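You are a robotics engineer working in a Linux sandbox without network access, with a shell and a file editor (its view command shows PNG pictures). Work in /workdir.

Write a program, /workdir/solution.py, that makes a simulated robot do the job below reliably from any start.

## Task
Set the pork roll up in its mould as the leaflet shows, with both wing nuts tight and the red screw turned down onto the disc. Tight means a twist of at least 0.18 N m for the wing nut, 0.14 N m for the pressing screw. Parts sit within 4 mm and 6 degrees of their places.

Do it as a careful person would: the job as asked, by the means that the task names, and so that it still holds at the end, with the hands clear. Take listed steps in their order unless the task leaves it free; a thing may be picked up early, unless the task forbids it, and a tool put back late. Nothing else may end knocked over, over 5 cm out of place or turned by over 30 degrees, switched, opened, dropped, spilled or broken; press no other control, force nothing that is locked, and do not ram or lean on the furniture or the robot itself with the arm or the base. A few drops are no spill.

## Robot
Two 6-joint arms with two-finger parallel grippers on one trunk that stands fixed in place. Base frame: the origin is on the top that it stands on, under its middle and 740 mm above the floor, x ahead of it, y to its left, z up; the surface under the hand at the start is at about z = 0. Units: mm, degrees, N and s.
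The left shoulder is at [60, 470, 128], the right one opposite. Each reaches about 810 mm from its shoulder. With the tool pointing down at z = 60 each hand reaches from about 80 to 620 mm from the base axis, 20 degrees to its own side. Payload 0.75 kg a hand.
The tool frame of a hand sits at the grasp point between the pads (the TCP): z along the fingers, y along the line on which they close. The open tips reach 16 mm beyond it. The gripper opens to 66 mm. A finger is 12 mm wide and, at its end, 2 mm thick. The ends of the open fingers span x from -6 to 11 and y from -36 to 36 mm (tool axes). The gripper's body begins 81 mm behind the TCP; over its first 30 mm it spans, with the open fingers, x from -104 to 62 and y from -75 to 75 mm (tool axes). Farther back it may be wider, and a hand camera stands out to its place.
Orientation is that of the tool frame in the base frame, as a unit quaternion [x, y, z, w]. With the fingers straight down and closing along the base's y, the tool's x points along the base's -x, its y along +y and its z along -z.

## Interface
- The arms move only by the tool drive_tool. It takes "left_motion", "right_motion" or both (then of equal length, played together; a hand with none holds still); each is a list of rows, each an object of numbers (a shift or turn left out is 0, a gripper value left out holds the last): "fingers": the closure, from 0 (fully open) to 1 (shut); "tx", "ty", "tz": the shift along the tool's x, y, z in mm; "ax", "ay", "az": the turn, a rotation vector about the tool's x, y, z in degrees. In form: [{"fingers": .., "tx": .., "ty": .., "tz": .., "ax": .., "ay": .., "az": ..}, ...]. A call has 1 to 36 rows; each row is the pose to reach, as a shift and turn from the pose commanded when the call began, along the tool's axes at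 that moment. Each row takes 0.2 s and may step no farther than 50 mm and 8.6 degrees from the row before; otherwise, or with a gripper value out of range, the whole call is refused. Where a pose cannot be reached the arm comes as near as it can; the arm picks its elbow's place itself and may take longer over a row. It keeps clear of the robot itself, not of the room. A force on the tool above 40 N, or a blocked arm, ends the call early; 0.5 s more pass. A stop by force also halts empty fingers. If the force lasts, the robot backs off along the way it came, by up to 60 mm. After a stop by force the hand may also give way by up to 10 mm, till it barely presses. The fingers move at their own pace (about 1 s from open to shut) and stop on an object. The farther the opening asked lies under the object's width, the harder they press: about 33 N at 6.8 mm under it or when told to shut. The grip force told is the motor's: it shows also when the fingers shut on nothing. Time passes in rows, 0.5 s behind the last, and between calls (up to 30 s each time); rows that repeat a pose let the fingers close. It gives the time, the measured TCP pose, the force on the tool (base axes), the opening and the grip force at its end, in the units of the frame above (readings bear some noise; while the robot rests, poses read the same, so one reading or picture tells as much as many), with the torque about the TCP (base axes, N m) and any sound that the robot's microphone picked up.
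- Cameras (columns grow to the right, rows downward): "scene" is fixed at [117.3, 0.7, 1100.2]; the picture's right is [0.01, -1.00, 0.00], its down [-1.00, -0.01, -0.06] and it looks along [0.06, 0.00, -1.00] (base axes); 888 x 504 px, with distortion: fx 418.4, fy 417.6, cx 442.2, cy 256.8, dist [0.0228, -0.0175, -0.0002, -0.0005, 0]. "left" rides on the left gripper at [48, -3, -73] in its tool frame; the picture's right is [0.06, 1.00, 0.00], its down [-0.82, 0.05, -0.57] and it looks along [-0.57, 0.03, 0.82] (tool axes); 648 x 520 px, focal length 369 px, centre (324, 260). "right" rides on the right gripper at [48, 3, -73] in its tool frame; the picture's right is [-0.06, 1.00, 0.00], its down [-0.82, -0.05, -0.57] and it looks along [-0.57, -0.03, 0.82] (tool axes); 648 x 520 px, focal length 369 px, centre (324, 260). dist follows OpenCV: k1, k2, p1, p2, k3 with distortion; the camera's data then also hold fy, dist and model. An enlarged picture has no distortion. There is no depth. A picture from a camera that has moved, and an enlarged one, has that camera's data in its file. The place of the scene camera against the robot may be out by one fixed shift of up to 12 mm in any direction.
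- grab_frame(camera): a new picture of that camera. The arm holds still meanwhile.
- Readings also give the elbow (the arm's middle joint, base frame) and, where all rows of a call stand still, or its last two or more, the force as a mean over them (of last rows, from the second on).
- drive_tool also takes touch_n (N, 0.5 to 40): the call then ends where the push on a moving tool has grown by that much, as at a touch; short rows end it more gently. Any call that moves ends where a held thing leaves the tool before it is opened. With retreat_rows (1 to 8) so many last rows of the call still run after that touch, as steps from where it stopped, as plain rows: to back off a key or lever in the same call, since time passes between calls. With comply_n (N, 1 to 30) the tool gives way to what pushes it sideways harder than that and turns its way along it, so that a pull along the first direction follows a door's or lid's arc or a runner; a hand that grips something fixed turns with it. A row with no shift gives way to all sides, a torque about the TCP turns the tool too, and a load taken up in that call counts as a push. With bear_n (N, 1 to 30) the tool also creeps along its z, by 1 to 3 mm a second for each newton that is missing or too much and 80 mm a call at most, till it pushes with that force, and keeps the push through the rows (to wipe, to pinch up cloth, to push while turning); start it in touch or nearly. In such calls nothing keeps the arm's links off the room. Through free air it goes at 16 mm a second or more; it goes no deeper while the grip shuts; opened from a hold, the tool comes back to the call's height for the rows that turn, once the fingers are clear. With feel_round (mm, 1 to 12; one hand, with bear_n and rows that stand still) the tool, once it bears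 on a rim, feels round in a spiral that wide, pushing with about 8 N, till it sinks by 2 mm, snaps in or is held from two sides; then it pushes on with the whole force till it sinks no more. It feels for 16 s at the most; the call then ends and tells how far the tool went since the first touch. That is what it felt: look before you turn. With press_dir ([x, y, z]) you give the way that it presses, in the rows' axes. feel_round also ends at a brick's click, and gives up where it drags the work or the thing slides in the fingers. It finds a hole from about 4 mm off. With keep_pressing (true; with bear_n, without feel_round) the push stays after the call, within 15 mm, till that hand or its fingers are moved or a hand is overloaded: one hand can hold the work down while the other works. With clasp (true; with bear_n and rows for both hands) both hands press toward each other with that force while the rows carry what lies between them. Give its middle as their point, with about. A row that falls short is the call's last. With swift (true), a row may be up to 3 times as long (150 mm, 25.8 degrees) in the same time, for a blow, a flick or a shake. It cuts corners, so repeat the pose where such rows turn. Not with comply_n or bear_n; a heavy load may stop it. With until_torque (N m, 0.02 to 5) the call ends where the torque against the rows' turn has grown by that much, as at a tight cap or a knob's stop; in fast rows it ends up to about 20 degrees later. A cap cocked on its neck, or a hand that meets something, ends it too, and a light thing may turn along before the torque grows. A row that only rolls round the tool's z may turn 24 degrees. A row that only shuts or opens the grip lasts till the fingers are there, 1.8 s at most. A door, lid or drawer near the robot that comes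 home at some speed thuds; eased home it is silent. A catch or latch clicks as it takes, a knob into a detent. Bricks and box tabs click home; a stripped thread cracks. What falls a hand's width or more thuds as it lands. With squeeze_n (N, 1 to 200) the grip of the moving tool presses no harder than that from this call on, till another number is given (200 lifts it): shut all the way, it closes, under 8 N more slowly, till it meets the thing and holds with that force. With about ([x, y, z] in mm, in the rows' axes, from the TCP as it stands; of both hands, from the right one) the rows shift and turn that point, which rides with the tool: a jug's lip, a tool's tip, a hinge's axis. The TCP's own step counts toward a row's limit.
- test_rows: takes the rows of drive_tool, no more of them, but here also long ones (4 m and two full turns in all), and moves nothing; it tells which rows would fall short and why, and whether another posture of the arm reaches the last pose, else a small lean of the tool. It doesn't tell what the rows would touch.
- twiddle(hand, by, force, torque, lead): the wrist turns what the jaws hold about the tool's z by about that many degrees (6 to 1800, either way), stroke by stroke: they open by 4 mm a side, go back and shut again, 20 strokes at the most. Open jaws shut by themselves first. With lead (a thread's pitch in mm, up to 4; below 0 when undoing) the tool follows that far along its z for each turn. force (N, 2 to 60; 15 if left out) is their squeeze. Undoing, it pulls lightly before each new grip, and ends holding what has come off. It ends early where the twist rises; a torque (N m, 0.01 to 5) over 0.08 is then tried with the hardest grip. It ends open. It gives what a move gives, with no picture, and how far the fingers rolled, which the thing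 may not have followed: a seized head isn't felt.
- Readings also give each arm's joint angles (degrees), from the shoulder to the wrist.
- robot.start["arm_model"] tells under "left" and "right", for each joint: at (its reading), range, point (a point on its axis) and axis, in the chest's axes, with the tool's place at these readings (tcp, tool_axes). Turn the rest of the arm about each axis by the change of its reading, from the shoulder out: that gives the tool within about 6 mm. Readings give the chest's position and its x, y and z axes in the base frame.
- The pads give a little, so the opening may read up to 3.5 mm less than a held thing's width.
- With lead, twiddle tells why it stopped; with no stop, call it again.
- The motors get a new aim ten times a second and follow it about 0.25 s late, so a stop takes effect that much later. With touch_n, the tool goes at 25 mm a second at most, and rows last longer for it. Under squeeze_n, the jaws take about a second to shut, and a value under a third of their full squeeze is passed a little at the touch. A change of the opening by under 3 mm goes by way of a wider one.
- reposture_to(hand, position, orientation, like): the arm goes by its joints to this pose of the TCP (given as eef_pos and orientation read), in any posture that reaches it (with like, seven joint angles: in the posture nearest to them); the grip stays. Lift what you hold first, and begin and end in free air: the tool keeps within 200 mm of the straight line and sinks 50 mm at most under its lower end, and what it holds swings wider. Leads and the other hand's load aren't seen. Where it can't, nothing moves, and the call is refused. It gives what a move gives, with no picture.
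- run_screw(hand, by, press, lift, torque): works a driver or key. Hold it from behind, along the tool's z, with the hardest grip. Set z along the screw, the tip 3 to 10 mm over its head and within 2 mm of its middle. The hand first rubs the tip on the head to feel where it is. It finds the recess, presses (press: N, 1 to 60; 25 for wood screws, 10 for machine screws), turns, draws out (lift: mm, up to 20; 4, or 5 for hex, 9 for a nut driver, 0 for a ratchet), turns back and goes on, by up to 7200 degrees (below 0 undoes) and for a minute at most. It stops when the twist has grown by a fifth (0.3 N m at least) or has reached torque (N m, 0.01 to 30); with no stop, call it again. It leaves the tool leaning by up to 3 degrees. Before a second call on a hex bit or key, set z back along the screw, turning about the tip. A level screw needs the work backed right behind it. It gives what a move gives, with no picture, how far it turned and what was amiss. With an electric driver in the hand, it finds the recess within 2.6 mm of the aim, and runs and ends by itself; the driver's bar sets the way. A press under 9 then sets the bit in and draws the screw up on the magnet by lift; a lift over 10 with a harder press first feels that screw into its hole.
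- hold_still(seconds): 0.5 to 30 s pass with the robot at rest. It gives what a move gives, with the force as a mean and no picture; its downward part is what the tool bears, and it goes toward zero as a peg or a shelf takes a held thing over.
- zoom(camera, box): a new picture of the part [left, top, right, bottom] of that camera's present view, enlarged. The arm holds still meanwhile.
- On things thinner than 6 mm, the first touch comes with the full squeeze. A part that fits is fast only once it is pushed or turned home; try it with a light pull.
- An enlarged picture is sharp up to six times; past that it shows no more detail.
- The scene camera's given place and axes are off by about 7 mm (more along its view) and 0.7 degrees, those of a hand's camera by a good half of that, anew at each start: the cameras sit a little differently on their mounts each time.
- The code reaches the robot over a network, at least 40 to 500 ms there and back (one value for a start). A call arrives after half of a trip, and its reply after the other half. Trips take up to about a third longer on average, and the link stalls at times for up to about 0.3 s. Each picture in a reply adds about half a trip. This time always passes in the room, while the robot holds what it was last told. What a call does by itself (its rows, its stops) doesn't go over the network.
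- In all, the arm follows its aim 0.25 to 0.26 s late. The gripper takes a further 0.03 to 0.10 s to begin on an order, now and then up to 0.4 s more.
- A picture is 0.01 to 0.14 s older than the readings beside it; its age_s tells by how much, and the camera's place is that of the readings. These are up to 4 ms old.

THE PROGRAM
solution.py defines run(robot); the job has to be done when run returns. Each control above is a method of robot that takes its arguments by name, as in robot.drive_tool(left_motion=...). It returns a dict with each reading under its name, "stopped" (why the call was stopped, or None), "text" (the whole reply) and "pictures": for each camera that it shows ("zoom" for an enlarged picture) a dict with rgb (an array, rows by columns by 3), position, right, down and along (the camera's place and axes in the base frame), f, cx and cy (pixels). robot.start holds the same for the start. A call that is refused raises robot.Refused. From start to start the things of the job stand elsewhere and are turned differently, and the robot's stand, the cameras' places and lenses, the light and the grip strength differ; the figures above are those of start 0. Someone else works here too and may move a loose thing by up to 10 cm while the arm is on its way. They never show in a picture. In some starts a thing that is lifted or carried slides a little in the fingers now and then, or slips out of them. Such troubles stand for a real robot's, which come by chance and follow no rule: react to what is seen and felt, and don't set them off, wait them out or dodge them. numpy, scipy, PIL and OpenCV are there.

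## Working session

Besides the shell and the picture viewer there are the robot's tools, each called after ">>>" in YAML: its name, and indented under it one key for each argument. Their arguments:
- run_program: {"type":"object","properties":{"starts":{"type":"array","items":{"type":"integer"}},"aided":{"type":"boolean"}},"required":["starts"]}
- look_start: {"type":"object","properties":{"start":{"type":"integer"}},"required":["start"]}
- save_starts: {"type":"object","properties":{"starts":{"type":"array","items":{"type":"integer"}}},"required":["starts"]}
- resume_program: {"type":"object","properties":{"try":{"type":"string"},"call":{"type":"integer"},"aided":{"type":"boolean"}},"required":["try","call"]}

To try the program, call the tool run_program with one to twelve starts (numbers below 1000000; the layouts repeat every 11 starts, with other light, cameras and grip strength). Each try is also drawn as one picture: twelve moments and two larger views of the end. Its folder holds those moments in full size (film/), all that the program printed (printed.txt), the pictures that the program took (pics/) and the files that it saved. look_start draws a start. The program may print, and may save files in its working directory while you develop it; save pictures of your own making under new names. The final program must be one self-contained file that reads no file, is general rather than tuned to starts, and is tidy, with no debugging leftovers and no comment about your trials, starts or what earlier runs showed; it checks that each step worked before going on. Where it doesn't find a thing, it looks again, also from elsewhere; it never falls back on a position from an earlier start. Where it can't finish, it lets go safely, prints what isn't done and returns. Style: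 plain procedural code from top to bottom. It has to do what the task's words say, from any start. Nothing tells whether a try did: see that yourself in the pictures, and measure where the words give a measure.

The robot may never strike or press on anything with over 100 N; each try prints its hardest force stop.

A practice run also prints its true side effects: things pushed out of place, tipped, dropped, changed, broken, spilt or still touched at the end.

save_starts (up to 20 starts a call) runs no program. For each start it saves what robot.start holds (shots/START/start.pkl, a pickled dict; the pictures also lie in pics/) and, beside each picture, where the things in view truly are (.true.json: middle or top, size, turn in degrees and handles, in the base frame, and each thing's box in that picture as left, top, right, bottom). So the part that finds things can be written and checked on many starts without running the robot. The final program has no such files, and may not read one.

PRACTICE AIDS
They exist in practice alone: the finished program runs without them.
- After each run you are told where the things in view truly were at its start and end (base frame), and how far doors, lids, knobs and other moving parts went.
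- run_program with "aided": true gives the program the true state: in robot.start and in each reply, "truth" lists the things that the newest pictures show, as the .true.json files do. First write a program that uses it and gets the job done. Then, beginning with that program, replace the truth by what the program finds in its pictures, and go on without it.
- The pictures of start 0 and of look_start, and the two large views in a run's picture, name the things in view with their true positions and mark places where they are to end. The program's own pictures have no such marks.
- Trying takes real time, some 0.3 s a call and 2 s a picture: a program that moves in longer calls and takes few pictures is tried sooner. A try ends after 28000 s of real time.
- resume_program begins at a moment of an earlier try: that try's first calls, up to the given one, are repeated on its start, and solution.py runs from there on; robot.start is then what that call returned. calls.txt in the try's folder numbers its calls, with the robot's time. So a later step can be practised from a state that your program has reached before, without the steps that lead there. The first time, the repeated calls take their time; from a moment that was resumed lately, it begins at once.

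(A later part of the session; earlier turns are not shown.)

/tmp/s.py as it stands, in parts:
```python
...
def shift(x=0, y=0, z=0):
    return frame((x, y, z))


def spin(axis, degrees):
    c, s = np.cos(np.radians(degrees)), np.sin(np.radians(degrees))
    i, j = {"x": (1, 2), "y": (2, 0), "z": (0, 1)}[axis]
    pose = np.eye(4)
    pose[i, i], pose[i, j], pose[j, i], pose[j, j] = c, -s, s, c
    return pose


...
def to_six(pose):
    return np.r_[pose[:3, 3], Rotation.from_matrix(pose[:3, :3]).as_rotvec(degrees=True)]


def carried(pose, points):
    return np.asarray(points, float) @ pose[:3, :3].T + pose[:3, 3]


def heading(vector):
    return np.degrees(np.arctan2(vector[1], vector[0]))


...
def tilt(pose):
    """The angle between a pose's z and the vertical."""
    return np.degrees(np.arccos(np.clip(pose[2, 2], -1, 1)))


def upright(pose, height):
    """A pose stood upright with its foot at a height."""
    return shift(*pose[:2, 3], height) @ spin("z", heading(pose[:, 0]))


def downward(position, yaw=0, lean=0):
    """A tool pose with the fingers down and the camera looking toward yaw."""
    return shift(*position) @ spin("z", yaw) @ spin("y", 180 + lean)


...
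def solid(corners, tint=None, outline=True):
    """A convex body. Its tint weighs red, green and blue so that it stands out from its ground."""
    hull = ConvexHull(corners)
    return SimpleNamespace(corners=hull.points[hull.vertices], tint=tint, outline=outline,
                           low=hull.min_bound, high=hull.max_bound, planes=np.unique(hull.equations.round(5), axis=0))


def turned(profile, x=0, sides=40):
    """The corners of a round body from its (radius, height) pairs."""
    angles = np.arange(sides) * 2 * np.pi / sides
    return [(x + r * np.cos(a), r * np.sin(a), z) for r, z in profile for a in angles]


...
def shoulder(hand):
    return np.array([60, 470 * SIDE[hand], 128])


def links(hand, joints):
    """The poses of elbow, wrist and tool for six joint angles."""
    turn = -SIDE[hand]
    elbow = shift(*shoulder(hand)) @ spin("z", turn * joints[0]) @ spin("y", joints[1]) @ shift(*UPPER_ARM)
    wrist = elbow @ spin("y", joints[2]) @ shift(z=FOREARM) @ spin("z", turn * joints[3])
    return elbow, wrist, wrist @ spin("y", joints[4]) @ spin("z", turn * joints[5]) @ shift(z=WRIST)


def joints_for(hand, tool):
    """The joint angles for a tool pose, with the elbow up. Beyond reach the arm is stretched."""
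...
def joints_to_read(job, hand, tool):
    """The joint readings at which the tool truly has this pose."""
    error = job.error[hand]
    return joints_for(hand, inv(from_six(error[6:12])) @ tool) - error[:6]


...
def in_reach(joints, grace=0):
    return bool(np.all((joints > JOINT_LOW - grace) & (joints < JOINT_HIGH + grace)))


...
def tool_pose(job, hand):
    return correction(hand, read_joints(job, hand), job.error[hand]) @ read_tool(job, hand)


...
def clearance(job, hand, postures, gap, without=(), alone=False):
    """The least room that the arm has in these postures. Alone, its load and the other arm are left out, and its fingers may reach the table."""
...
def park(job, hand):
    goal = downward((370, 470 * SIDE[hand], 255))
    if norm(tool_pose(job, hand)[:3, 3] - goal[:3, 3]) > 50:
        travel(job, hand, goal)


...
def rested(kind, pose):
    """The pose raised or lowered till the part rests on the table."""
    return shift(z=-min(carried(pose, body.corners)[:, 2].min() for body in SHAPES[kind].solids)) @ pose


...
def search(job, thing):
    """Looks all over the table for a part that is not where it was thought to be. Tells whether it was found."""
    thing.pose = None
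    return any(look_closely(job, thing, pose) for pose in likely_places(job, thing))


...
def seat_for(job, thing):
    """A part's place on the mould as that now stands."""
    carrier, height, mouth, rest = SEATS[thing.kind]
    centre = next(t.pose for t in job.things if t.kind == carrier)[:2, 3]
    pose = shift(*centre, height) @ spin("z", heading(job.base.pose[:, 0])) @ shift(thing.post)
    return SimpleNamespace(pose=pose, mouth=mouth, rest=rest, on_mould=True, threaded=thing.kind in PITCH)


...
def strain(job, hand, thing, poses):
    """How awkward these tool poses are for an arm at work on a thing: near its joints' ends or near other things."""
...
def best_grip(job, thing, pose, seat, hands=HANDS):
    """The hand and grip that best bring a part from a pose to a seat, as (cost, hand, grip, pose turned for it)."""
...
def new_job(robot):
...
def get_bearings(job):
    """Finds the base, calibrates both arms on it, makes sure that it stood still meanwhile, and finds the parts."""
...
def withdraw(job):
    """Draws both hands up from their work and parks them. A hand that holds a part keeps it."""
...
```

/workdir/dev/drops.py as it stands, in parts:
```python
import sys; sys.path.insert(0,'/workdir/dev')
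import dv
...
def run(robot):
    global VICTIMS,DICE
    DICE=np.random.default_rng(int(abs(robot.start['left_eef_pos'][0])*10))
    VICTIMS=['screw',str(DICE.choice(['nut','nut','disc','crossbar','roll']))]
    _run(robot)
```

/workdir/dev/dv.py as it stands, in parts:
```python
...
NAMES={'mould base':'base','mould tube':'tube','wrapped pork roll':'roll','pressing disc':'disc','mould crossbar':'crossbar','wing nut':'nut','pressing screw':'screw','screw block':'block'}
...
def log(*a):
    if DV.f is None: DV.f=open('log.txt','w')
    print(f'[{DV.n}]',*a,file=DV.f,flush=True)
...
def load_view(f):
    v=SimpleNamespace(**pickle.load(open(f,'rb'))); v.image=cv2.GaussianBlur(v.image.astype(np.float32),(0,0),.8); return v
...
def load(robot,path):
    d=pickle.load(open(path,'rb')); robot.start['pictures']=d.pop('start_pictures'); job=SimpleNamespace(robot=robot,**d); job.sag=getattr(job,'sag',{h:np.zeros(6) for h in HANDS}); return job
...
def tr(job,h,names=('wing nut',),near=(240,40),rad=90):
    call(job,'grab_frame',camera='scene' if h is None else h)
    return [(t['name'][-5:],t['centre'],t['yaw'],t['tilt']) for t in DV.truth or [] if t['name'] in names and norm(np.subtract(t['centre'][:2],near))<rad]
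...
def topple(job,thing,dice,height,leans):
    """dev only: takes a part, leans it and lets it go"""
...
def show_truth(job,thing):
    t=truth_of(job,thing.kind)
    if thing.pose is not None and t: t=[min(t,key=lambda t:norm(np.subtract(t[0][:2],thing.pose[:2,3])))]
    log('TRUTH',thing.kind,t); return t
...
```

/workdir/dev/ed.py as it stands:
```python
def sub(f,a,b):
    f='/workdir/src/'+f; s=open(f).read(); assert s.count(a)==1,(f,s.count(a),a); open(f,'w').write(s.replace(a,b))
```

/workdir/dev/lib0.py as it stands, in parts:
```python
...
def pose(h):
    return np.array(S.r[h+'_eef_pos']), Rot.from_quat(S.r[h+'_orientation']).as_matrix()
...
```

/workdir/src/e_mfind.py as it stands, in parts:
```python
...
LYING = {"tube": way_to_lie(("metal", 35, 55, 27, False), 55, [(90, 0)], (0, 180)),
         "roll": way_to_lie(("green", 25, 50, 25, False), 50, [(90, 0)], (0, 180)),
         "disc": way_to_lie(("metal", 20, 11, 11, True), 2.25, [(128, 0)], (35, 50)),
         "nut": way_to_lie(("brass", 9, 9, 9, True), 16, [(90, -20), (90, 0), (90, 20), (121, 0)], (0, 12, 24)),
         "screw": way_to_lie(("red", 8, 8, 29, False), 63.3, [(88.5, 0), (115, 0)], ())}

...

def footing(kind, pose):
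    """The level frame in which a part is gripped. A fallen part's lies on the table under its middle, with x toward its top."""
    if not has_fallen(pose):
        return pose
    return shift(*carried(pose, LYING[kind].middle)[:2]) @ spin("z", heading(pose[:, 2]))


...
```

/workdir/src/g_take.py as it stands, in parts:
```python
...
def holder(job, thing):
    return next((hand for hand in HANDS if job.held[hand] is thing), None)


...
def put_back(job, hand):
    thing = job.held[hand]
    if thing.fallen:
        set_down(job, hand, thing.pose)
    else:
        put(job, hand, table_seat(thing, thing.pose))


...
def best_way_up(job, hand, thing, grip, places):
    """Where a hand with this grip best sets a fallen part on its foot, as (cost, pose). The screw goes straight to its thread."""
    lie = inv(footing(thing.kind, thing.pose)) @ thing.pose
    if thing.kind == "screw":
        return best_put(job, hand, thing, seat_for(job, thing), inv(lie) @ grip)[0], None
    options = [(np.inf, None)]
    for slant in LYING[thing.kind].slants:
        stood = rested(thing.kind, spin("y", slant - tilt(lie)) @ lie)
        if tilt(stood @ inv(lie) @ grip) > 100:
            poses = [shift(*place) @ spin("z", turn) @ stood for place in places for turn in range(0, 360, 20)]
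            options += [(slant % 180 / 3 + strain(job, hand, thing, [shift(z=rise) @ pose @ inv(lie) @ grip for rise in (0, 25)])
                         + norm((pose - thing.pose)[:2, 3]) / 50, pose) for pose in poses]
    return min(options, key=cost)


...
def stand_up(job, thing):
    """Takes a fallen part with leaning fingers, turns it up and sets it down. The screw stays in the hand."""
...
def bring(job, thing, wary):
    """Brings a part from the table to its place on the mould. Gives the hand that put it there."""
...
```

View /workdir/runs/036_start4/film.png

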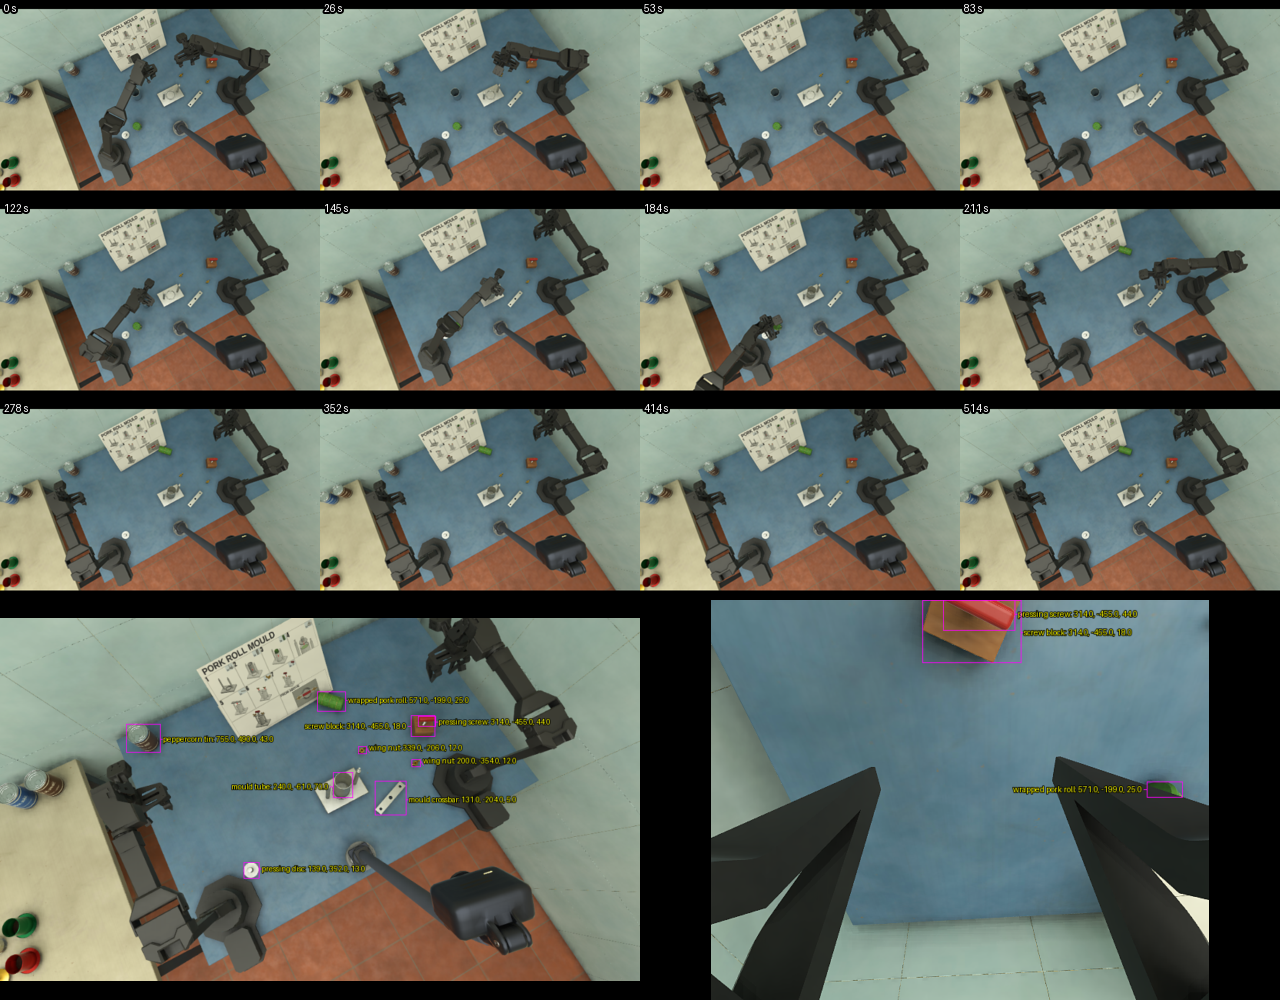

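```bash
cd /workdir; python3 - <<'E'
import sys; sys.path.insert(0,'dev')
from ed import sub
sub('e_mfind.py','[(88.5, 0), (115, 0)], ())}','[(88.5, 0), (115, 0), (180, 0)], (88.5, -88.5))}')
sub('e_mfind.py','''    return shift(*carried(pose, LYING[kind].middle)[:2]) @ spin("z", heading(pose[:, 2]))''','''    toward = heading(pose[:, 0]) - 90 if is_upside_down(pose) else heading(pose[:, 2])
    return shift(*carried(pose, LYING[kind].middle)[:2]) @ spin("z", toward)''')
sub('e_mfind.py','''def footing(kind, pose):''','''def is_upside_down(pose):
    return tilt(pose) > 160


def footing(kind, pose):''')
sub('g_take.py','''    """Where a hand with this grip best sets a fallen part on its foot, as (cost, pose). The screw goes straight to its thread."""''','''    """Where a hand with this grip best sets a fallen part on its foot, as (cost, pose).

    A lying screw goes straight to its thread, and one that is upside down is laid on its side first.
    """''')
sub('g_take.py','''    if thing.kind == "screw":
        return best_put''','''    if thing.kind == "screw" and not is_upside_down(lie):
        return best_put''')
E
grep -l "left the tool\|not in the fingers" runs/0[0-3]*/log.txt | while read f; do echo == $f; grep -B4 "STOP.*left the tool\|TROUBLE.*not in the fingers" $f | cut -c1-140 | sed 's/  */ /g' | grep -v "^--" | grep "in hand\|STOP\|TROUBLE"; done 2>/dev/null | head -120
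```

```text
== runs/020_start4/log.txt
[397] STOP drive_tool stopped in row 29 (right hand): the held thing left the tool; the commanded pose is now the measured one
== runs/021_start4/log.txt
[11] STOP drive_tool stopped in row 5 (right hand): the torque grew by the amount asked; the commanded pose is now the measured one
[20] STOP drive_tool stopped in row 3 (right hand): the held thing left the tool; the commanded pose is now the measured one
[26] STOP drive_tool stopped in row 5 (right hand): the torque grew by the amount asked; the commanded pose is now the measured one
[35] STOP drive_tool stopped in row 4 (right hand): the held thing left the tool; the commanded pose is now the measured one
[48] STOP drive_tool stopped in row 7 (right hand): the held thing left the tool; the commanded pose is now the measured one
[56] STOP drive_tool stopped in row 5 (right hand): the torque grew by the amount asked; the commanded pose is now the measured one
[70] STOP drive_tool stopped in row 6 (right hand): the held thing left the tool; the commanded pose is now the measured one
[79] STOP drive_tool stopped in row 6 (right hand): the torque grew by the amount asked; the commanded pose is now the measured one
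[88] STOP drive_tool stopped in row 6 (right hand): the held thing left the tool; the commanded pose is now the measured one
== runs/022_start4/log.txt
[229] STOP drive_tool stopped in row 4 (right hand): the held thing left the tool; the commanded pose is now the measured one
== runs/028_start3/log.txt
[121] in hand (kept 0.75) disc view 121 share 0.87 139 moved [ 0.05 0.32 0.1 -0.03 0.03 0. ] at [323.16 406.57 0.53] tilt 0.35
[123] in hand (kept 0.90) disc view 123 share 0.89 139 moved [-0.1 0.01 0.06 0.01 0.16 0. ] at [320.56 407.88 24.13] tilt 1.25
[124] STOP drive_tool stopped in row 23 (left hand): the held thing left the tool; the commanded pose is now the measured one
[148] in hand (kept 0.78) disc view 148 share 0.89 141 moved [-0.24 0.27 0.22 0.13 0.55 -0. ] at [326.29 173.18 0.3 ] tilt 0.15
[150] in hand (kept 0.89) disc view 150 share 0.87 141 moved [-0.13 0.01 0.09 0.05 0.21 -0. ] at [323.75 176.19 22.39] tilt 1.35
[151] STOP drive_tool stopped in row 7 (left hand): the held thing left the tool; the commanded pose is now the measured one
== runs/028_start5/log.txt
[137] in hand (kept 0.81) crossbar view 137 share 0.97 128 moved [ 0.28 0.2 -0.6 0.05 0.1 0.06] at [ 157.96 -198.48 1.1 ] tilt 0.3
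[139] in hand (kept 0.95) crossbar view 139 share 0.95 128 moved [-0.06 0.01 0.08 -0.04 -0.27 -0.03] at [ 155.84 -203.15 23.27] tilt 0.5
[140] STOP drive_tool stopped in row 7 (right hand): the held thing left the tool; the commanded pose is now the measured one
[601] in hand (kept 0.66) screw view 601 share 0.83 71 moved [-0.36 0.12 -0.25 -0.04 0.07 0.13] at [ 257.49 -349.78 8.32] tilt 0.51
[602] STOP drive_tool stopped in row 10 (right hand): the held thing left the tool; the commanded pose is now the measured one
[624] in hand (kept 0.50) screw view 624 share 0.82 71 moved [-0.02 0.32 -0.21 0.06 0.07 0.15] at [ 261.33 -349.71 8.08] tilt 0.56
[626] in hand (kept 0.77) screw view 626 share 0.86 71 moved [ 0.46 0.05 -0.83 0.16 0.84 0.15] at [ 259.41 -349.39 58.68] tilt 0.57
[627] STOP drive_tool stopped in row 8 (right hand): the held thing left the tool; the commanded pose is now the measured one
== runs/029_start1/log.txt
[258] in hand (kept 0.28) screw view 258 share 0.75 71 moved [-0.7 0.38 1.22 -0.02 1.08 0.15] at [ 367.2 -251.72 6.51] tilt 0.97
[259] STOP drive_tool stopped in row 10 (right hand): the held thing left the tool; the commanded pose is now the measured one
== runs/030_start0/log.txt
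[125] TROUBLE the nut is not in the fingers
== runs/033_start0/log.txt
[113] STOP drive_tool stopped in row 1 (right hand): the force on the tool passed its limit at 45 N (the readings are from after the stop); 
[113] TROUBLE the nut is not in the fingers
== runs/035_start3/log.txt
[200] in hand (kept 0.74) nut view 200 share 0.87 85 moved [ 0.36 0. -0.6 0.04 -0.23 0.73] at [ 164.31 -312.84 14.38] tilt 119.50
[201] TROUBLE the nut is not in the fingers
[202] STOP drive_tool stopped in row 1 (right hand): the held thing left the tool; the commanded pose is now the measured one
[265] in hand (kept 0.36) nut view 265 share 0.71 83 moved [ 1.2 -0.12 -0.67 0.03 -0.77 -1.62] at [ 167.73 -303.37 14.84] tilt 119.30
[266] STOP drive_tool stopped in row 6 (right hand): the held thing left the tool; the commanded pose is now the measured one
```

```bash
cd /workdir; cat > solution.py <<'E'
import sys; sys.path.insert(0,'/workdir/dev')
import dv
from dv import *
def flip_way(job, hand, thing, grip, places):
    lie = inv(footing(thing.kind, thing.pose)) @ thing.pose
    options=[(np.inf,None)]; stood = rested(thing.kind, spin("y", 180 - tilt(lie)) @ lie)
    if tilt(stood @ inv(lie) @ grip) > 100:
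        poses = [shift(*place) @ spin("z", turn) @ stood for place in places for turn in range(0, 360, 20)]
        options += [(strain(job, hand, thing, [shift(z=rise) @ pose @ inv(lie) @ grip for rise in (0, 25)]), pose) for pose in poses]
    return min(options,key=cost)
def run(robot):
    job=new_job(robot); get_bearings(job); dice=np.random.default_rng(int(abs(robot.start['left_eef_pos'][0])*10))
    bring(job,job.parts[3],True); th=job.parts[6]
    topple(job,th,dice,10,(35,50)); search(job,th); real=dv.best_way_up
    for rep in range(3):
      try:
        dv.best_way_up=flip_way
        for k in range(3):
            if not is_upside_down(th.pose): stand_up(job,th); print('flip',round(tilt(th.pose)),show_truth(job,th))
        dv.best_way_up=real; search(job,th); print('found',round(tilt(th.pose)))
        for k in range(4):
            stand_up(job,th); print('  ->',round(tilt(th.pose)),holder(job,th),show_truth(job,th))
            if holder(job,th): put_back(job,holder(job,th)); search(job,th); break
      except Trouble as e:
        print('T',e); log('TROUBLE',e); withdraw(job)
        if holder(job,th): put_back(job,holder(job,th))
        search(job,th)
E
```

```text
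(no output)
```

>>> run_program:
  starts: [9]
  aided: true

```text
start 9: the program ran to its end; ended at 749 s after 313 calls; force stops 0; side effects: none; picture: runs/037_start9/film.png
truly, at the start (base frame, mm): mould tube middle [215.0, 201.0, 55.0], turned -116.0 degrees; wrapped pork roll middle [95.0, 298.0, 50.0], turned -125.0 degrees; pressing disc middle [219.0, 327.0, 13.0], turned -90.0 degrees; mould crossbar middle [164.0, -129.0, 5.0], turned -57.0 degrees; wing nut middle [312.0, -129.0, 12.0], turned -94.0 degrees; wing nut middle [344.0, -225.0, 12.0], turned -64.0 degrees; pressing screw middle [246.0, -320.0, 44.0], turned -103.0 degrees; mould base middle [240.0, 40.0, 83.0], turned -90.0 degrees; screw block middle [246.0, -320.0, 18.0], turned -103.0 degrees; leaflet middle [668.0, 85.0, 133.0], turned -84.0 degrees
truly, at the end (base frame, mm): mould tube middle [215.0, 201.0, 55.0], turned -116.0 degrees; wrapped pork roll middle [95.0, 298.0, 50.0], turned -125.0 degrees; pressing disc middle [219.0, 327.0, 13.0], turned -90.0 degrees; mould crossbar middle [239.0, 40.0, 152.0], turned -90.0 degrees; wing nut middle [312.0, -129.0, 12.0], turned -94.0 degrees; wing nut middle [344.0, -225.0, 12.0], turned -64.0 degrees; pressing screw middle [129.0, -207.0, 7.0], turned 149.0 degrees; screw block middle [246.0, -320.0, 18.0], turned -103.0 degrees; mould base middle [240.0, 40.0, 83.0], turned -90.0 degrees
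flip 87 [([112.0, -210.0, 7.0], 180.0, 88)]
flip 179 [([116.0, -230.0, 36.0], -29.0, 180)]
found 179
  -> 87 None [([129.0, -208.0, 7.0], 151.0, 88)]
T the right hand was stopped: the arm fell short
flip 179 [([116.0, -233.0, 36.0], -29.0, 180)]
found 179
  -> 88 None [([128.0, -207.0, 7.0], 151.0, 88)]
T the right hand was stopped: the arm fell short
flip 179 [([115.0, -232.0, 36.0], -29.0, 180)]
found 179
  -> 87 None [([129.0, -207.0, 7.0], 149.0, 88)]
T the right hand was stopped: the arm fell short
```

```bash
cd /workdir; grep -B14 -m1 "TROUBLE" runs/037_start9/log.txt | cut -c1-230 | sed 's/  */ /g'; grep "stand up" runs/037_start9/log.txt
```

```text
[150] measure screw view 150 share 0.89 133 moved [-0.3 -0.32 -0.3 -0.17 0.27 0.15] at [ 114.52 -231.93 72.48] tilt 179.26
[153] shut right pos [ 119.2 -224.22 13.85] off [ 0.3 -0.28 -0.59] [ 0.08 0.2 -0.05] F [-1.6 -2.3 3.6] T [ 0.17 -0.09 0.02] open 57.0 33.0 q6 9.2
[154] slides 0.77 -> 0.80
[154] in hand (kept 0.70) screw view 154 share 0.77 160 moved [ 0.63 -0.2 -0.97 0.27 -0.27 0.11] at [ 114.83 -231.93 73.65] tilt 179.26
[156] in hand (kept 0.80) screw view 156 share 0.81 159 moved [ 0.24 0.2 -0.34 0.08 0.85 0.05] at [ 115.19 -229.79 123.42] tilt 178.15
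[156] way right 18 60 2 1
[160] set down right pos [ 116.57 -228.9 18.26] off [0.17 0.24 1.29] [-0.01 0.16 -0.2 ] F [-0.3 0.3 11.1] T [ 0.02 -0.07 0.05] open 57.0 33.2 q6 -170.7
[163] way right 18 60 5 4
[165] spot screw 1.51 0.96 n74 144,-178 t87
[165] close screw view 165 share 0.96 74 moved [-0. 0. -0. 0. 0. -0.] at [ 144.92 -178.35 4.72] tilt 87.32
[166] TRUTH screw [([129.0, -208.0, 7.0], 151.0, 88)]
[166] stand up screw 55 right lean 30 0.5 ways 18 None
[167] way right 18 60 4 3
[169] measure screw view 169 share 0.89 112 moved [-0.19 0.59 -1.25 0.4 -0.14 -0.05] at [ 145.37 -177.14 5.25] tilt 87.72
[171] TROUBLE the right hand was stopped: the arm fell short
[94] stand up screw 36 right lean 0 -0.0 ways 6 (array([ 110.  , -176.76,    4.83]), 87, 0)
[117] stand up screw 13 right lean 45 0.71 ways 6 (array([ 113.84, -233.35,   72.05]), 180, 48)
[145] stand up screw 44 right lean 45 0.71 ways 12 (array([ 145.52, -177.32,    6.  ]), 89, 45)
[166] stand up screw 55 right lean 30 0.5 ways 18 None
[182] stand up screw 13 right lean 45 0.71 ways 6 (array([ 113.82, -233.38,   72.05]), 180, 47)
[210] stand up screw 44 right lean 45 0.71 ways 12 (array([ 145.53, -177.29,    6.  ]), 89, 46)
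[232] stand up screw 55 right lean 30 0.5 ways 18 None
[248] stand up screw 13 right lean 45 0.71 ways 6 (array([ 113.82, -233.38,   72.05]), 180, 48)
[275] stand up screw 44 right lean 45 0.71 ways 12 (array([ 145.59, -177.34,    6.  ]), 89, 46)
[297] stand up screw 54 right lean 30 0.5 ways 18 None
```

```bash
cd /workdir; cat dev/t21.py | head -20; python3 - <<'E'
import sys; sys.path.insert(0,'dev')
from dv import *
v=load_view('runs/037_start9/views/0169.pkl'); job=SimpleNamespace(**v.job); job.reading=v.reading
print(v.joints, tool_pose(job,'right'), job.error['right'])
th=job.parts[6]; print(th.pose)
T=tool_pose(job,'right')
for dz in (0,-30,-48):
    q=joints_to_read(job,'right',shift(z=dz)@T); print(q, clearance(job,'right',[q],66,[th],True)); e,w,t=links('right',q); print(e[:3,3],w[:3,3],t[:3,3], carried(t,[(-80,0,-119),(50,0,-76)]))
E
sed -n 168,174p runs/037_start9/calls.txt
```

```text
import sys; sys.path.insert(0,'/workdir/dev')
from dv import *
def job_of(v):
    j=SimpleNamespace(**v.job); j.reading=v.reading; return j
if __name__=='__main__':
  for n in (152,155,160):
    v=load_view(f'runs/024_start3/views/{n:04d}.pkl'); j=job_of(v)
    h='right'; q=read_joints(j,h); print(n,tool_pose(j,h)[:3,3],read_tool(j,h)[:3,3],j.aim[h][:3,3],q,joints_for(h,j.aim[h])-q,j.sag[h],v.reading[h+'_wrist_force'])
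    b=arm_balls(j,h,q,50,False); d=np.hypot(b[:,0],b[:,1])-b[:,3]; i=d.argmin(); print('  nearest to axis',d[i],b[i])
[  89.3  -29.7  156.8  -28.7   29.2 -124.5] [[   0.42    0.87    0.26  113.12]
 [   0.76   -0.49    0.43 -239.88]
 [   0.5     0.01   -0.86   66.12]
 [   0.      0.      0.      1.  ]] [ 0.89 -0.24 -0.43 -2.72  1.4  -2.12  0.    0.   -0.97 -0.09  0.49  0.04  1.85  5.99  1.65  0.43 -0.28 -0.05]
[[   0.87    0.03   -0.48  144.92]
 [  -0.48    0.04   -0.87 -178.35]
 [  -0.01    1.      0.05    4.72]
 [   0.      0.      0.      1.  ]]
[  89.29  -29.88  156.88  -28.58   29.34 -124.6 ] 21.087285715868916
[  58.79 -567.42  418.01] [  61.77 -327.84  237.47] [ 109.73 -240.98   63.82] [[  41.59 -349.84  127.61]
 [ 116.26 -238.26  154.51]]
[  89.18  -23.08  160.18  -40.79   21.21 -111.05] 23.615699161473025
[  59.11 -532.4   427.51] [  62.02 -328.22  207.73] [ 110.53 -242.13   33.85] [[  41.82 -350.46   97.92]
 [ 117.   -239.15  124.55]]
[ 89.12 -18.04 161.78 -54.51  16.92 -96.47] 23.615699161473138
[  59.45 -505.85  431.83] [  62.17 -328.43  189.93] [ 110.87 -243.24   15.67] [[  41.89 -351.1    80.23]
 [ 117.36 -239.88  106.34]]
168 387.9 s drive_tool
169 387.9 s grab_frame
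170 389.5 s drive_tool
171 390.5 s drive_tool
172 391.5 s drive_tool
173 392.4 s drive_tool
174 394.6 s drive_tool
```

```bash
cd /workdir; cat > solution.py <<'E'
import sys; sys.path.insert(0,'/workdir/dev')
import dv
from dv import *
def run(robot):
    job=new_job(robot); dice=np.random.default_rng(0)
    for h in HANDS: park(job,h)
    out=[]; h='right'
    while len(out)<500:
        r,a=(dice.uniform(120,330),dice.uniform(-30,130)); c=shoulder(h)[:2]
        if len(out)%2: r,a,c=dice.uniform(70,200),dice.uniform(-110,70),np.zeros(2)
        p=c+r*np.array([np.cos(np.radians(a)),np.sin(np.radians(a))])
        goal=downward((*p,dice.uniform(15,60)),dice.uniform(0,360),dice.choice([0,15,30,45,-15,-30,-45]))
        q=joints_for(h,goal)
        if not in_reach(q): continue
        room=clearance(job,h,[q],66,alone=True)
        if room<2: continue
        q0=joints_for(h,job.aim[h]); q1=joints_for(h,shift(z=150)@goal)
        if not in_reach(q1): continue
        way=[links(h,x)[2] for x in np.linspace(q0,q1,8)[1:]]+[shift(z=z)@goal for z in (100,60,40,20,0)]
        rows=[dict(zip(("tx","ty","tz","ax","ay","az"),to_six(inv(job.aim[h])@w).round(3).tolist())) for w in way]
        try: t=robot.test_rows(right_motion=rows)['text']
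        except robot.Refused as e: t='REF '+str(e)
        out.append((goal,q,room,t))
    pickle.dump(out,open('out.pkl','wb'))
E
```

```text
(no output)
```

>>> run_program:
  starts: [0]
  aided: true

```text
start 0: the program ran to its end; ended at 98 s after 502 calls; force stops 0; side effects: none; picture: runs/038_start0/film.png
truly, at the start (base frame, mm): mould tube middle [361.0, 149.0, 55.0], turned -126.0 degrees; wrapped pork roll middle [143.0, 337.0, 50.0], turned -74.0 degrees; pressing disc middle [248.0, 297.0, 13.0], turned -60.0 degrees; mould crossbar middle [333.0, -76.0, 5.0], turned -85.0 degrees; wing nut middle [251.0, -142.0, 12.0], turned -112.0 degrees; wing nut middle [162.0, -237.0, 12.0], turned -79.0 degrees; pressing screw middle [193.0, -375.0, 44.0], turned -128.0 degrees; mould base middle [240.0, 40.0, 83.0], turned -90.0 degrees; screw block middle [193.0, -375.0, 18.0], turned -128.0 degrees; leaflet middle [706.0, -51.0, 133.0], turned -91.0 degrees
truly, at the end (base frame, mm): mould tube middle [361.0, 149.0, 55.0], turned -126.0 degrees; wrapped pork roll middle [143.0, 337.0, 50.0], turned -74.0 degrees; pressing disc middle [248.0, 297.0, 13.0], turned -60.0 degrees; mould crossbar middle [333.0, -76.0, 5.0], turned -85.0 degrees; wing nut middle [251.0, -142.0, 12.0], turned -112.0 degrees; wing nut middle [162.0, -237.0, 12.0], turned -79.0 degrees; pressing screw middle [193.0, -375.0, 44.0], turned -128.0 degrees; screw block middle [193.0, -375.0, 18.0], turned -128.0 degrees
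```

```bash
cd /workdir; python3 - <<'E'
import pickle,re,collections
o=pickle.load(open('runs/038_start0/out.pkl','rb'))
c=collections.Counter(re.sub(r'[-\d.]+','#',t)[:260] for *_,t in o)
for k,n in c.most_common(12): print(n,k)
for g,q,r,t in o[:60]:
    if 'short' in t and len(t)>120: print(t[:700]); break
E
```

```text
374 every row is in reach
41 right hand would fall short: row #, #, #, #, #, # (row #: joint # at its end (# is at the shoulder); short by # mm and # degrees; another posture of the arm reaches the last pose)
41 right hand would fall short: row #, #, #, #, #, #, # (row #: joint # at its end (# is at the shoulder); short by # mm and # degrees; another posture of the arm reaches the last pose)
10 right hand would fall short: row # (row #: the arm would meet the robot's body; short by # mm and # degrees; no clear posture reaches the last pose from here; it does with the tool turned by [#, #, #] degrees about the base axes)
7 right hand would fall short: row #, # (row #: the arm would meet the robot's body; short by # mm and # degrees; no clear posture reaches the last pose from here; it does with the tool turned by [#, #, #] degrees about the base axes)
6 right hand would fall short: row #, #, # (row #: the arm would meet the robot's body; short by # mm and # degrees; no clear posture reaches the last pose from here; it does with the tool turned by [#, #, #] degrees about the base axes)
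4 right hand would fall short: row #, #, #, # (row #: the arm would meet the robot's body; short by # mm and # degrees; no clear posture reaches the last pose from here; it does with the tool turned by [#, #, #] degrees about the base axes)
4 right hand would fall short: row #, #, #, # (row #: the arm would meet the robot's body; short by # mm and # degrees; no clear posture reaches the last pose from here)
3 right hand would fall short: row #, #, #, #, #, #, #, # (row #: joint # at its end (# is at the shoulder); short by # mm and # degrees; another posture of the arm reaches the last pose)
2 right hand would fall short: row # (row #: the arm would meet the robot's body; short by # mm and # degrees; another posture of the arm reaches the last pose)
2 right hand would fall short: row #, #, # (row #: the arm would meet the robot's body; short by # mm and # degrees; no clear posture reaches the last pose from here)
2 right hand would fall short: row #, #, #, #, #, # (row #: joint # at its end (# is at the shoulder); short by # mm and # degrees; no clear posture reaches the last pose from here; it does with the tool turned by [#, #, #] degrees about the base axes)
right hand would fall short: row 7, 8, 9, 10, 11, 12 (row 7: joint 6 at its end (1 is at the shoulder); short by 28.0 mm and 98.0 degrees; another posture of the arm reaches the last pose)
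```

```bash
cd /workdir; cat > dev/t40.py <<'E'
import sys; sys.path.insert(0,'/workdir/dev')
from dv import *
import re
o=pickle.load(open('runs/038_start0/out.pkl','rb'))
def segd(p,a,b):
    t=np.clip((p-a)@(b-a)/((b-a)@(b-a)),0,1); return norm(p-a-t[...,None]*(b-a),axis=-1)
rows=[]
for i,(g,q,room,t) in enumerate(o):
    if 'joint' in t[:120] and 'body' not in t: continue
    bad='body' in t
    e,w,tl=links('right',q)
    B=np.vstack([BODY_BALLS,[(0,s*40,0,8) for s in (1,-1)],[(0,s*50,-45,15) for s in (1,-1)]]); P=carried(tl,B[:,:3])
    ax=carried(tl,[(0,0,z) for z in range(-200,17,8)])
    own=(np.hypot(*(P-shoulder('right'))[:,:2].T)-B[:,3]); tr=np.hypot(*P[:,:2].T)-B[:,3]
    rows.append((bad,i%2,room,own.min(),P[own.argmin(),2],tr.min(),P[tr.argmin(),2],np.hypot(*(ax-shoulder('right'))[:,:2].T).min(),np.hypot(*ax[:,:2].T).min(),q[2],q[4],q[3],q[1]))
R=np.array(rows,float); np.set_printoptions(precision=0)
print('bad room own z trunk z axown axtrunk q3 q5 q4 q2')
for k in (0,1):
    S=R[R[:,1]==k]; S=S[np.argsort(S[:,3 if k==0 else 5])]
    last=np.where(S[:,0]>0)[0]
    print(k,len(S),len(last)); print(np.delete(S[:min(60,(last.max() if len(last) else 5)+4)],1,1))
E
python3 dev/t40.py
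```

```text
bad room own z trunk z axown axtrunk q3 q5 q4 q2
0 214 36
[[  1.   3.  61.  99. 276. 167. 129. 314. 163.  50. -41. -23.]
 [  1.   3.  65. 126. 403. 108. 135. 461. 159.  52.  -0. -31.]
 [  1.   7.  65. 141. 264. 141. 142. 340. 156.  56.   0. -32.]
 [  1.   6.  65.  94. 274. 162. 141. 313. 161.  51.  39. -18.]
 [  1.   8.  66. 142. 347. 148. 142. 434. 155.  59. -18. -31.]
 [  1.  10.  67. 118. 329. 205. 111. 373. 166.  60. -55. -30.]
 [  1.  12.  67. 251. 467. 147. 110. 543. 160.  53.  16. -41.]
 [  0.   8.  67. 120. 388. 145. 124. 442. 161.  36.  36. -33.]
 [  1.  17.  68. 224. 359. 161. 111. 424. 164.  42.  17. -35.]
 [  1.   6.  68. 135. 282. 110. 143. 359. 159.  46.  -0. -25.]
 [  1.  12.  68. 129. 368. 116. 139. 429. 159.  58. -36. -28.]
 [  1.  19.  75. 144. 300. 126. 150. 363. 154.  56.  -0. -30.]
 [  1.  14.  76. 103. 352. 213. 145. 395. 160.  42. -22. -23.]
 [  0.  25.  82. 205. 454. 103. 126. 524. 164.  18.  42. -25.]
 [  0.   6.  83. 245. 225. 182. 126. 299. 159.  42.  -7. -35.]
 [  1.  10.  83. 131. 311. 107. 137. 372. 151.  67. -23. -15.]
 [  1.   7.  84. 175. 230. 210. 121. 274. 146.  70.  -8.  -7.]
 [  1.  17.  84. 125. 264. 167. 161. 329. 155.  52. -19. -22.]
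 [  1.  28.  84. 110. 408. 177. 152. 445. 159.  50.  41. -21.]
 [  1.  20.  85. 129. 332. 105. 160. 393. 153.  62. -30. -16.]
 [  0.  29.  85. 218. 247. 128. 129. 297. 162.  27.  40. -28.]
 [  1.  20.  88. 107. 251.  64. 165. 298. 154.  64. -44.  -5.]
 [  1.  27.  88. 197. 246. 107. 131. 311. 163.  36.  51. -21.]
 [  1.  21.  88. 122. 290. 232. 164. 332. 154.  52. -19. -22.]
 [  1.  23.  91.  98. 219. 141. 149. 325. 158.  47.   0. -25.]
 [  1.  14.  91. 135. 447. 191. 147. 481. 150.  68.  24. -15.]
 [  1.  22.  91. 150. 426. 150. 145. 503. 154.  58.   0. -32.]
 [  0.  15.  91. 178. 408. 122. 129. 449. 145.  71.   9.  -6.]
 [  0.  34.  93. 135. 408. 135. 158. 495. 155.  43. -18. -25.]
 [  0.  37.  93. 139. 486. 114. 202. 563. 148.  45.  -0. -13.]
 [  0.  32.  93. 198. 377. 198. 136. 421. 162.  32. -53. -20.]
 [  1.   6.  95. 119. 473. 113. 136. 548. 153.  57. -11. -18.]
 [  1.  38.  96.  96. 410.  96. 157. 461. 158.  17. -40. -19.]
 [  1.  26.  96. 195. 385. 195. 139. 430. 162.  44. -72. -19.]
 [  1.   9.  97.  68. 420. 172. 145. 455. 150.  64.  23.  -9.]
 [  0.  40.  99. 115. 327. 133. 164. 405. 153.  51.   0. -25.]
 [  1.  38.  99. 186. 229.  41. 142. 269. 162.  50.  66. -16.]
 [  0.  40. 100. 146. 210. 146. 181. 259. 150.  40.  12. -22.]
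 [  1.  28. 100.  92. 264. 179. 176. 308. 155.  60. -52.  -6.]
 [  0.  15. 101. 181. 189.  36. 146. 223. 162.  22. 115. -13.]
 [  0.  40. 103. 113. 407.  38. 150. 439. 158.  44.  44. -22.]
 [  1.  10. 104.  41. 265.  99. 113. 325. 140.  81.  -8.   4.]
 [  1.  12. 104.  54. 288. 167. 164. 334. 148.  67. -35.   2.]
 [  0.  40. 105. 216. 320. 106. 148. 397. 159.  30. -10. -23.]
 [  0.  40. 106. 121. 308. 109. 167. 367. 155.  49. -41. -20.]
 [  1.  30. 106.  94. 363.  36. 183. 361. 153.  62.  49.  -5.]
 [  1.  20. 107. 141. 447. 137. 119. 506. 144.  75.  -2.  -9.]
 [  0.  19. 108. 121. 497. 129. 145. 563. 149.  61.  -5. -15.]
 [  0.  30. 108. 123. 431. 179. 182. 466. 149.  60.  31. -10.]
 [  0.  33. 109. 125. 261. 167. 182. 324. 149.  53. -18. -15.]
 [  0.  39. 110. 126. 255. 174. 181. 329. 151.  48.  20. -20.]
 [  1.  14. 110.  31. 205. 176. 151. 248. 143.  74. -26.   4.]
 [  0.  34. 111. 107. 290. 155. 179. 364. 153.  41.  22. -16.]
 [  0.  17. 111. 121. 209.  97. 159. 270. 147.  65. -23.  -8.]
 [  0.  29. 112. 116. 354. 171. 184. 389. 148.  59.  31.  -8.]
 [  1.  34. 112. 113. 237.  38. 189. 274. 150.  64. -45.  -3.]
 [  0.  40. 113. 172. 425. 172. 216. 523. 143.  53.   0. -16.]
 [  0.  28. 113. 105. 239.  30. 190. 277. 149.  64.  45.  -1.]
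 [  1.   9. 114.  32. 170. 177. 110. 215. 139.  80.  -2.   6.]
 [  0.  20. 115. 187. 432. 119. 154. 482. 145.  69. -20.  -8.]]
1 197 1
[[   0.    3.  261.  112.   34.  104.  348.   73.  119.   35.    7.   12.]
 [   0.    2.  444.  212.   34.  110.  488.   96.   82.   36.   16.   34.]
 [   0.    3.  289.  130.   34.  155.  360.  117.  115.   54.    0.   11.]
 [   0.    3.  461.  236.   35.  126.  505.   98.   75.   55.    4.   36.]
 [   0.    3.  297.  195.   35.  229.  336.   77.  101.   83.  -17.   21.]
 [   0.    5.  370.   60.   35.   84.  406.   90.   87.   82.  -21.   33.]
 [   0.    6.  392.  145.   37.  146.  431.  112.   80.   84.   -3.   30.]
 [   0.    7.  272.  137.   38.  145.  306.  122.  116.   68.    8.    9.]
 [   0.    4.  282.  117.   38.  123.  351.  115.  118.   49.  -19.   11.]
 [   0.    6.  429.  158.   40.  110.  499.  117.   60.   87.   -8.   45.]
 [   0.    9.  405.  129.   40.  130.  443.  115.   78.   83.   -4.   34.]
 [   0.    5.  298.  109.   43.  109.  372.  121.  113.   52.   -0.   15.]
 [   0.    9.  415.  125.   43.  150.  484.  106.   82.   66.    0.   32.]
 [   0.   10.  311.  101.   43.  188.  387.   85.  111.   65.  -51.   21.]
 [   0.   12.  277.  134.   44.  122.  338.  119.  112.   70.  -28.   15.]
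 [   0.   12.  259.  165.   45.  227.  333.   88.  109.   69.   -4.   17.]
 [   0.    3.  344.  235.   45.  131.  387.  107.  109.   41.    2.   16.]
 [   0.   14.  319.  180.   45.  215.  356.   88.   92.   88.  -10.   29.]
 [   0.   16.  303.  108.   47.  156.  372.  121.  113.   49.   19.   16.]
 [   0.   15.  399.  176.   47.  134.  473.  124.   66.   88.   -4.   40.]
 [   0.   11.  281.  143.   48.  118.  358.  125.  116.   52.   -0.   12.]
 [   0.    5.  483.  217.   48.  217.  527.   92.   68.   42.  -11.   42.]
 [   0.    5.  344.  121.   49.   97.  404.  101.  104.   34.   28.   18.]
 [   0.   16.  284.  123.   49.  148.  342.  132.  119.   52.    0.    9.]
 [   0.   13.  299.  256.   50.  152.  343.  112.  117.   44.  -12.    7.]
 [   0.   17.  403.  136.   50.  143.  480.  138.   82.   68.  -16.   30.]
 [   0.    4.  288.  109.   50.  109.  360.  118.  113.   56.   17.   16.]
 [   0.   18.  328.  163.   50.  198.  365.   93.   92.   84.  -14.   31.]
 [   0.   18.  444.  241.   50.  137.  487.  126.   80.   56.   11.   32.]
 [   0.   18.  363.  119.   51.  119.  431.  136.   93.   67.  -15.   27.]
 [   0.    9.  290.  165.   51.   97.  329.  128.  109.   73.  -22.   21.]
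 [   0.    6.  440.  112.   51.  105.  520.  128.   71.   58.   11.   40.]
 [   0.   22.  285.  142.   53.  135.  340.  130.  111.   66.  -13.   12.]
 [   0.   19.  346.  174.   53.  174.  390.   95.  111.   40.  -68.   23.]
 [   0.    6.  450.  112.   53.  112.  528.  102.   67.   71.   -0.   41.]
 [   0.   13.  328.  116.   54.  114.  404.   89.  105.   56.   18.   19.]
 [   0.   21.  279.  149.   54.  149.  356.  132.  114.   57.   -0.    8.]
 [   0.   22.  273.  193.   55.  158.  317.   88.  127.   27.   48.   11.]
 [   0.   24.  380.  211.   55.  109.  424.  101.  101.   33.  -30.   24.]
 [   0.   23.  264.  200.   56.  235.  300.   99.  105.   86.   -8.   18.]
 [   0.    2.  382.  123.   57.  123.  431.   99.   87.   74.   11.   30.]
 [   0.   19.  404.   34.   58.  211.  436.  100.   74.   91.  -19.   39.]
 [   0.   27.  405.  118.   59.  110.  472.   98.   80.   72.   14.   34.]
 [   0.   22.  474.   91.   60.   91.  534.  116.   65.   72.   -0.   43.]
 [   0.   18.  423.  202.   60.  132.  467.  126.   89.   43.   55.   32.]
 [   0.   20.  270.  126.   60.  126.  329.  137.  113.   78.  -39.   19.]
 [   0.   27.  260.  134.   61.  122.  322.  132.  116.   69.  -28.   12.]
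 [   0.   11.  412.  138.   61.  142.  486.   74.   77.   77.   30.   35.]
 [   0.   20.  285.  122.   62.  122.  347.  132.  118.   52.    0.   10.]
 [   0.   12.  316.  207.   62.  173.  360.  101.  117.   28.   37.   15.]
 [   0.   10.  262.   90.   62.  204.  305.  104.  112.   84.   33.   18.]
 [   0.   26.  286.  134.   62.  201.  350.  100.  117.   54.   38.   10.]
 [   0.   31.  285.  147.   62.  147.  362.  114.  113.   60.  -17.   11.]
 [   0.   18.  304.  211.   62.  108.  348.  139.  119.   28.  -37.   13.]
 [   0.   32.  365.  194.   63.  146.  437.  126.   80.   83.   -7.   30.]
 [   0.    3.  239.  182.   64.   37.  284.   71.  135.   32.   84.    8.]
 [   0.    8.  419.  138.   65.  130.  462.   95.   75.   82.   10.   35.]
 [   0.   10.  216.  172.   65.   27.  261.  100.  140.   23. -106.    7.]
 [   0.    4.  435.   86.   65.   28.  511.   86.   75.   75.   47.   43.]
 [   0.   13.  412.   17.   65.   75.  446.  111.   63.  102.  -29.   50.]]
```

```bash
cd /workdir; cat > dev/t41.py <<'E'
import sys; sys.path.insert(0,'/workdir/dev')
from dv import *
from scipy.optimize import differential_evolution
o=pickle.load(open('runs/038_start0/out.pkl','rb'))
D=[('body' in t,links('right',q)[2],room) for i,(g,q,room,t) in enumerate(o) if not('joint' in t[:120] and 'body' not in t) and i%2==0]
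y=np.array([d[0] for d in D]); T=np.array([d[1] for d in D]); room=np.array([d[2] for d in D]); sh=shoulder('right')
def dist(p):
    # tool balls: housing, camera side, fingers
    pts=np.array([(p[0],0,p[1],1),(p[2],0,p[3],1),(0,0,p[4],1)]); P=(T@pts.T).transpose(0,2,1)[...,:3]
    c=np.zeros_like(P); c[...,:2]=sh[:2]; c[...,2]=np.clip(P[...,2],0,p[5])
    return (norm(P-c,axis=2)-p[6:9]).min(1)
def loss(p):
    d=dist(p); return np.logaddexp(0,np.where(y,d,-d)/2).sum()
r=differential_evolution(loss,[(-100,-20),(-160,-60),(20,90),(-140,-40),(-200,10),(0,200),(60,170),(60,170),(60,190)],seed=0,maxiter=300,tol=1e-4)
print(r.x,r.fun); d=dist(r.x); print('bad',np.sort(d[y])[-10:],'good',np.sort(d[~y])[:14])
for top in (100,128,150):
    B=np.vstack([BODY_BALLS,[(0,s*36,0,8) for s in (1,-1)]]); P=np.array([carried(t,B[:,:3]) for t in T]); c=np.zeros_like(P); c[...,:2]=sh[:2]; c[...,2]=np.clip(P[...,2],0,top)
    d=(norm(P-c,axis=2)-B[:,3]).min(1); print(top,'bad',np.sort(d[y])[-12:],'good',np.sort(d[~y])[:14])
E
python3 dev/t41.py
```

```text
[ -77.4  -127.57   41.06 -100.97  -75.92   20.59  152.12   70.96  190.  ] 26.347002427595516
bad [-3.9  -1.44  0.02  0.23  0.49  1.55  1.67  1.94  7.45 12.18] good [-4.29 -2.96 -1.62 -1.49 -1.43 -0.63 -0.29  1.77  3.83  4.52  5.97  8.03  8.91  9.44]
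100 bad [ 99.86 100.1  100.12 100.19 104.61 104.84 106.25 106.33 113.06 113.18 113.46 113.5 ] good [ 69.42  95.67  97.75  98.93  99.58 103.73 107.71 107.75 109.55 110.37 111.46 111.47 111.52 112.57]
128 bad [ 97.41  97.63 100.1  100.12 100.19 104.61 104.84 106.33 107.23 112.42 113.46 113.5 ] good [ 67.34  93.08  93.4   95.44  98.65 101.08 101.18 103.   103.72 105.86 107.7  108.23 108.31 108.94]
150 bad [ 96.08  97.63 100.1  100.12 100.19 104.61 104.84 106.33 106.58 112.42 113.46 113.5 ] good [ 67.34  92.88  92.9   93.44  94.56  95.44  98.65  99.84 101.28 102.6  103.   104.3  105.86 107.7 ]
```

```bash
cd /workdir; cat > dev/t42.py <<'E'
import sys; sys.path.insert(0,'/workdir/dev')
import dv
from dv import *
import json
def job_for(n):
    st=pickle.load(open(f'shots/{n}/start.pkl','rb')); job=new_job(SimpleNamespace(start=st))
    tr=json.load(open(glob.glob(f'shots/{n}/pics/*scene*.true.json')[0])); tr=tr if isinstance(tr,list) else tr['things']
    for t in tr:
        if t['name'] in NAMES:
            th=next(x for x in job.things if x.kind==NAMES[t['name']] and x.pose is None); th.pose=shift(*t['centre'][:2],t['foot_top_z'][0])@spin('z',t['yaw'])
    job.base.fitted=True; job.parts[4].post,job.parts[5].post=-56,56
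    return job
if __name__=='__main__':
  B0=list(BOUNDS)
  for n in range(11):
    line=[]
    for R in (None,float(sys.argv[1])):
        BOUNDS[:]=B0+([(solid(turned([(R,0),(R,130),(R-30,175)],sides=16)),shift(60,y)) for y in (-470,470)] if R else [])
        job=job_for(n)
        if any(t.pose is None for t in job.things): print(n,'missing'); break
        row=[]
        for th in job.parts:
            seat=seat_for(job,th); c,h,g,p=best_grip(job,th,th.pose,seat)
            row.append('inf' if c==np.inf else '%s%d/%d'%(h[0],c,round(180-tilt(g)))); th.pose=upright(seat.pose,seat.rest); th.fitted=True
        line.append(' '.join(row))
    print(n,' || '.join(line))
E
timeout 550 python3 dev/t42.py 102
```

```text
0 l0/0 l14/8 l5/0 r3/8 inf r18/0 r49/20 || l0/0 l14/8 l5/0 r3/8 inf r18/0 r49/20
1 l0/0 l10/0 l5/0 r3/8 inf r18/0 r47/27 || l0/0 l10/0 l7/8 r3/8 inf r18/0 r47/27
2 l0/0 l10/0 l5/0 r2/8 inf r26/0 r48/27 || l0/0 l10/0 l5/0 r2/8 inf r26/0 r48/27
3 l0/0 l10/0 l5/0 l10/8 inf r18/0 r48/27 || l0/0 l10/0 l5/0 l10/8 inf r18/0 r48/27
4 l2/8 l19/22 l8/8 r0/0 r18/0 r18/0 r17/0 || l2/8 l19/22 l12/15 r0/0 r18/0 r21/0 r17/0
5 l0/0 l14/8 l5/0 r2/8 inf r18/0 r48/27 || l0/0 l14/8 l5/0 r2/8 inf r18/0 r48/27
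6 l0/0 l10/0 l5/0 r2/8 l25/0 r18/0 r47/27 || l0/0 l10/0 l5/0 r2/8 l25/0 r18/0 r47/27
7 l0/0 l14/8 l5/0 l2/8 inf r19/0 r47/27 || l0/0 l14/8 l5/0 l2/8 inf r19/0 r47/27
8 l0/0 l10/0 l5/0 r2/8 inf r19/0 r48/27 || l0/0 l10/0 l5/0 r2/8 inf r19/0 r48/27
9 l0/0 l14/8 l5/0 r3/8 inf r19/0 r48/27 || l0/0 l14/8 l5/0 r3/8 inf r19/0 r48/27
10 l0/0 l14/8 l5/0 r3/8 inf r18/0 r48/27 || l0/0 l14/8 l5/0 r3/8 inf r18/0 r49/34
```

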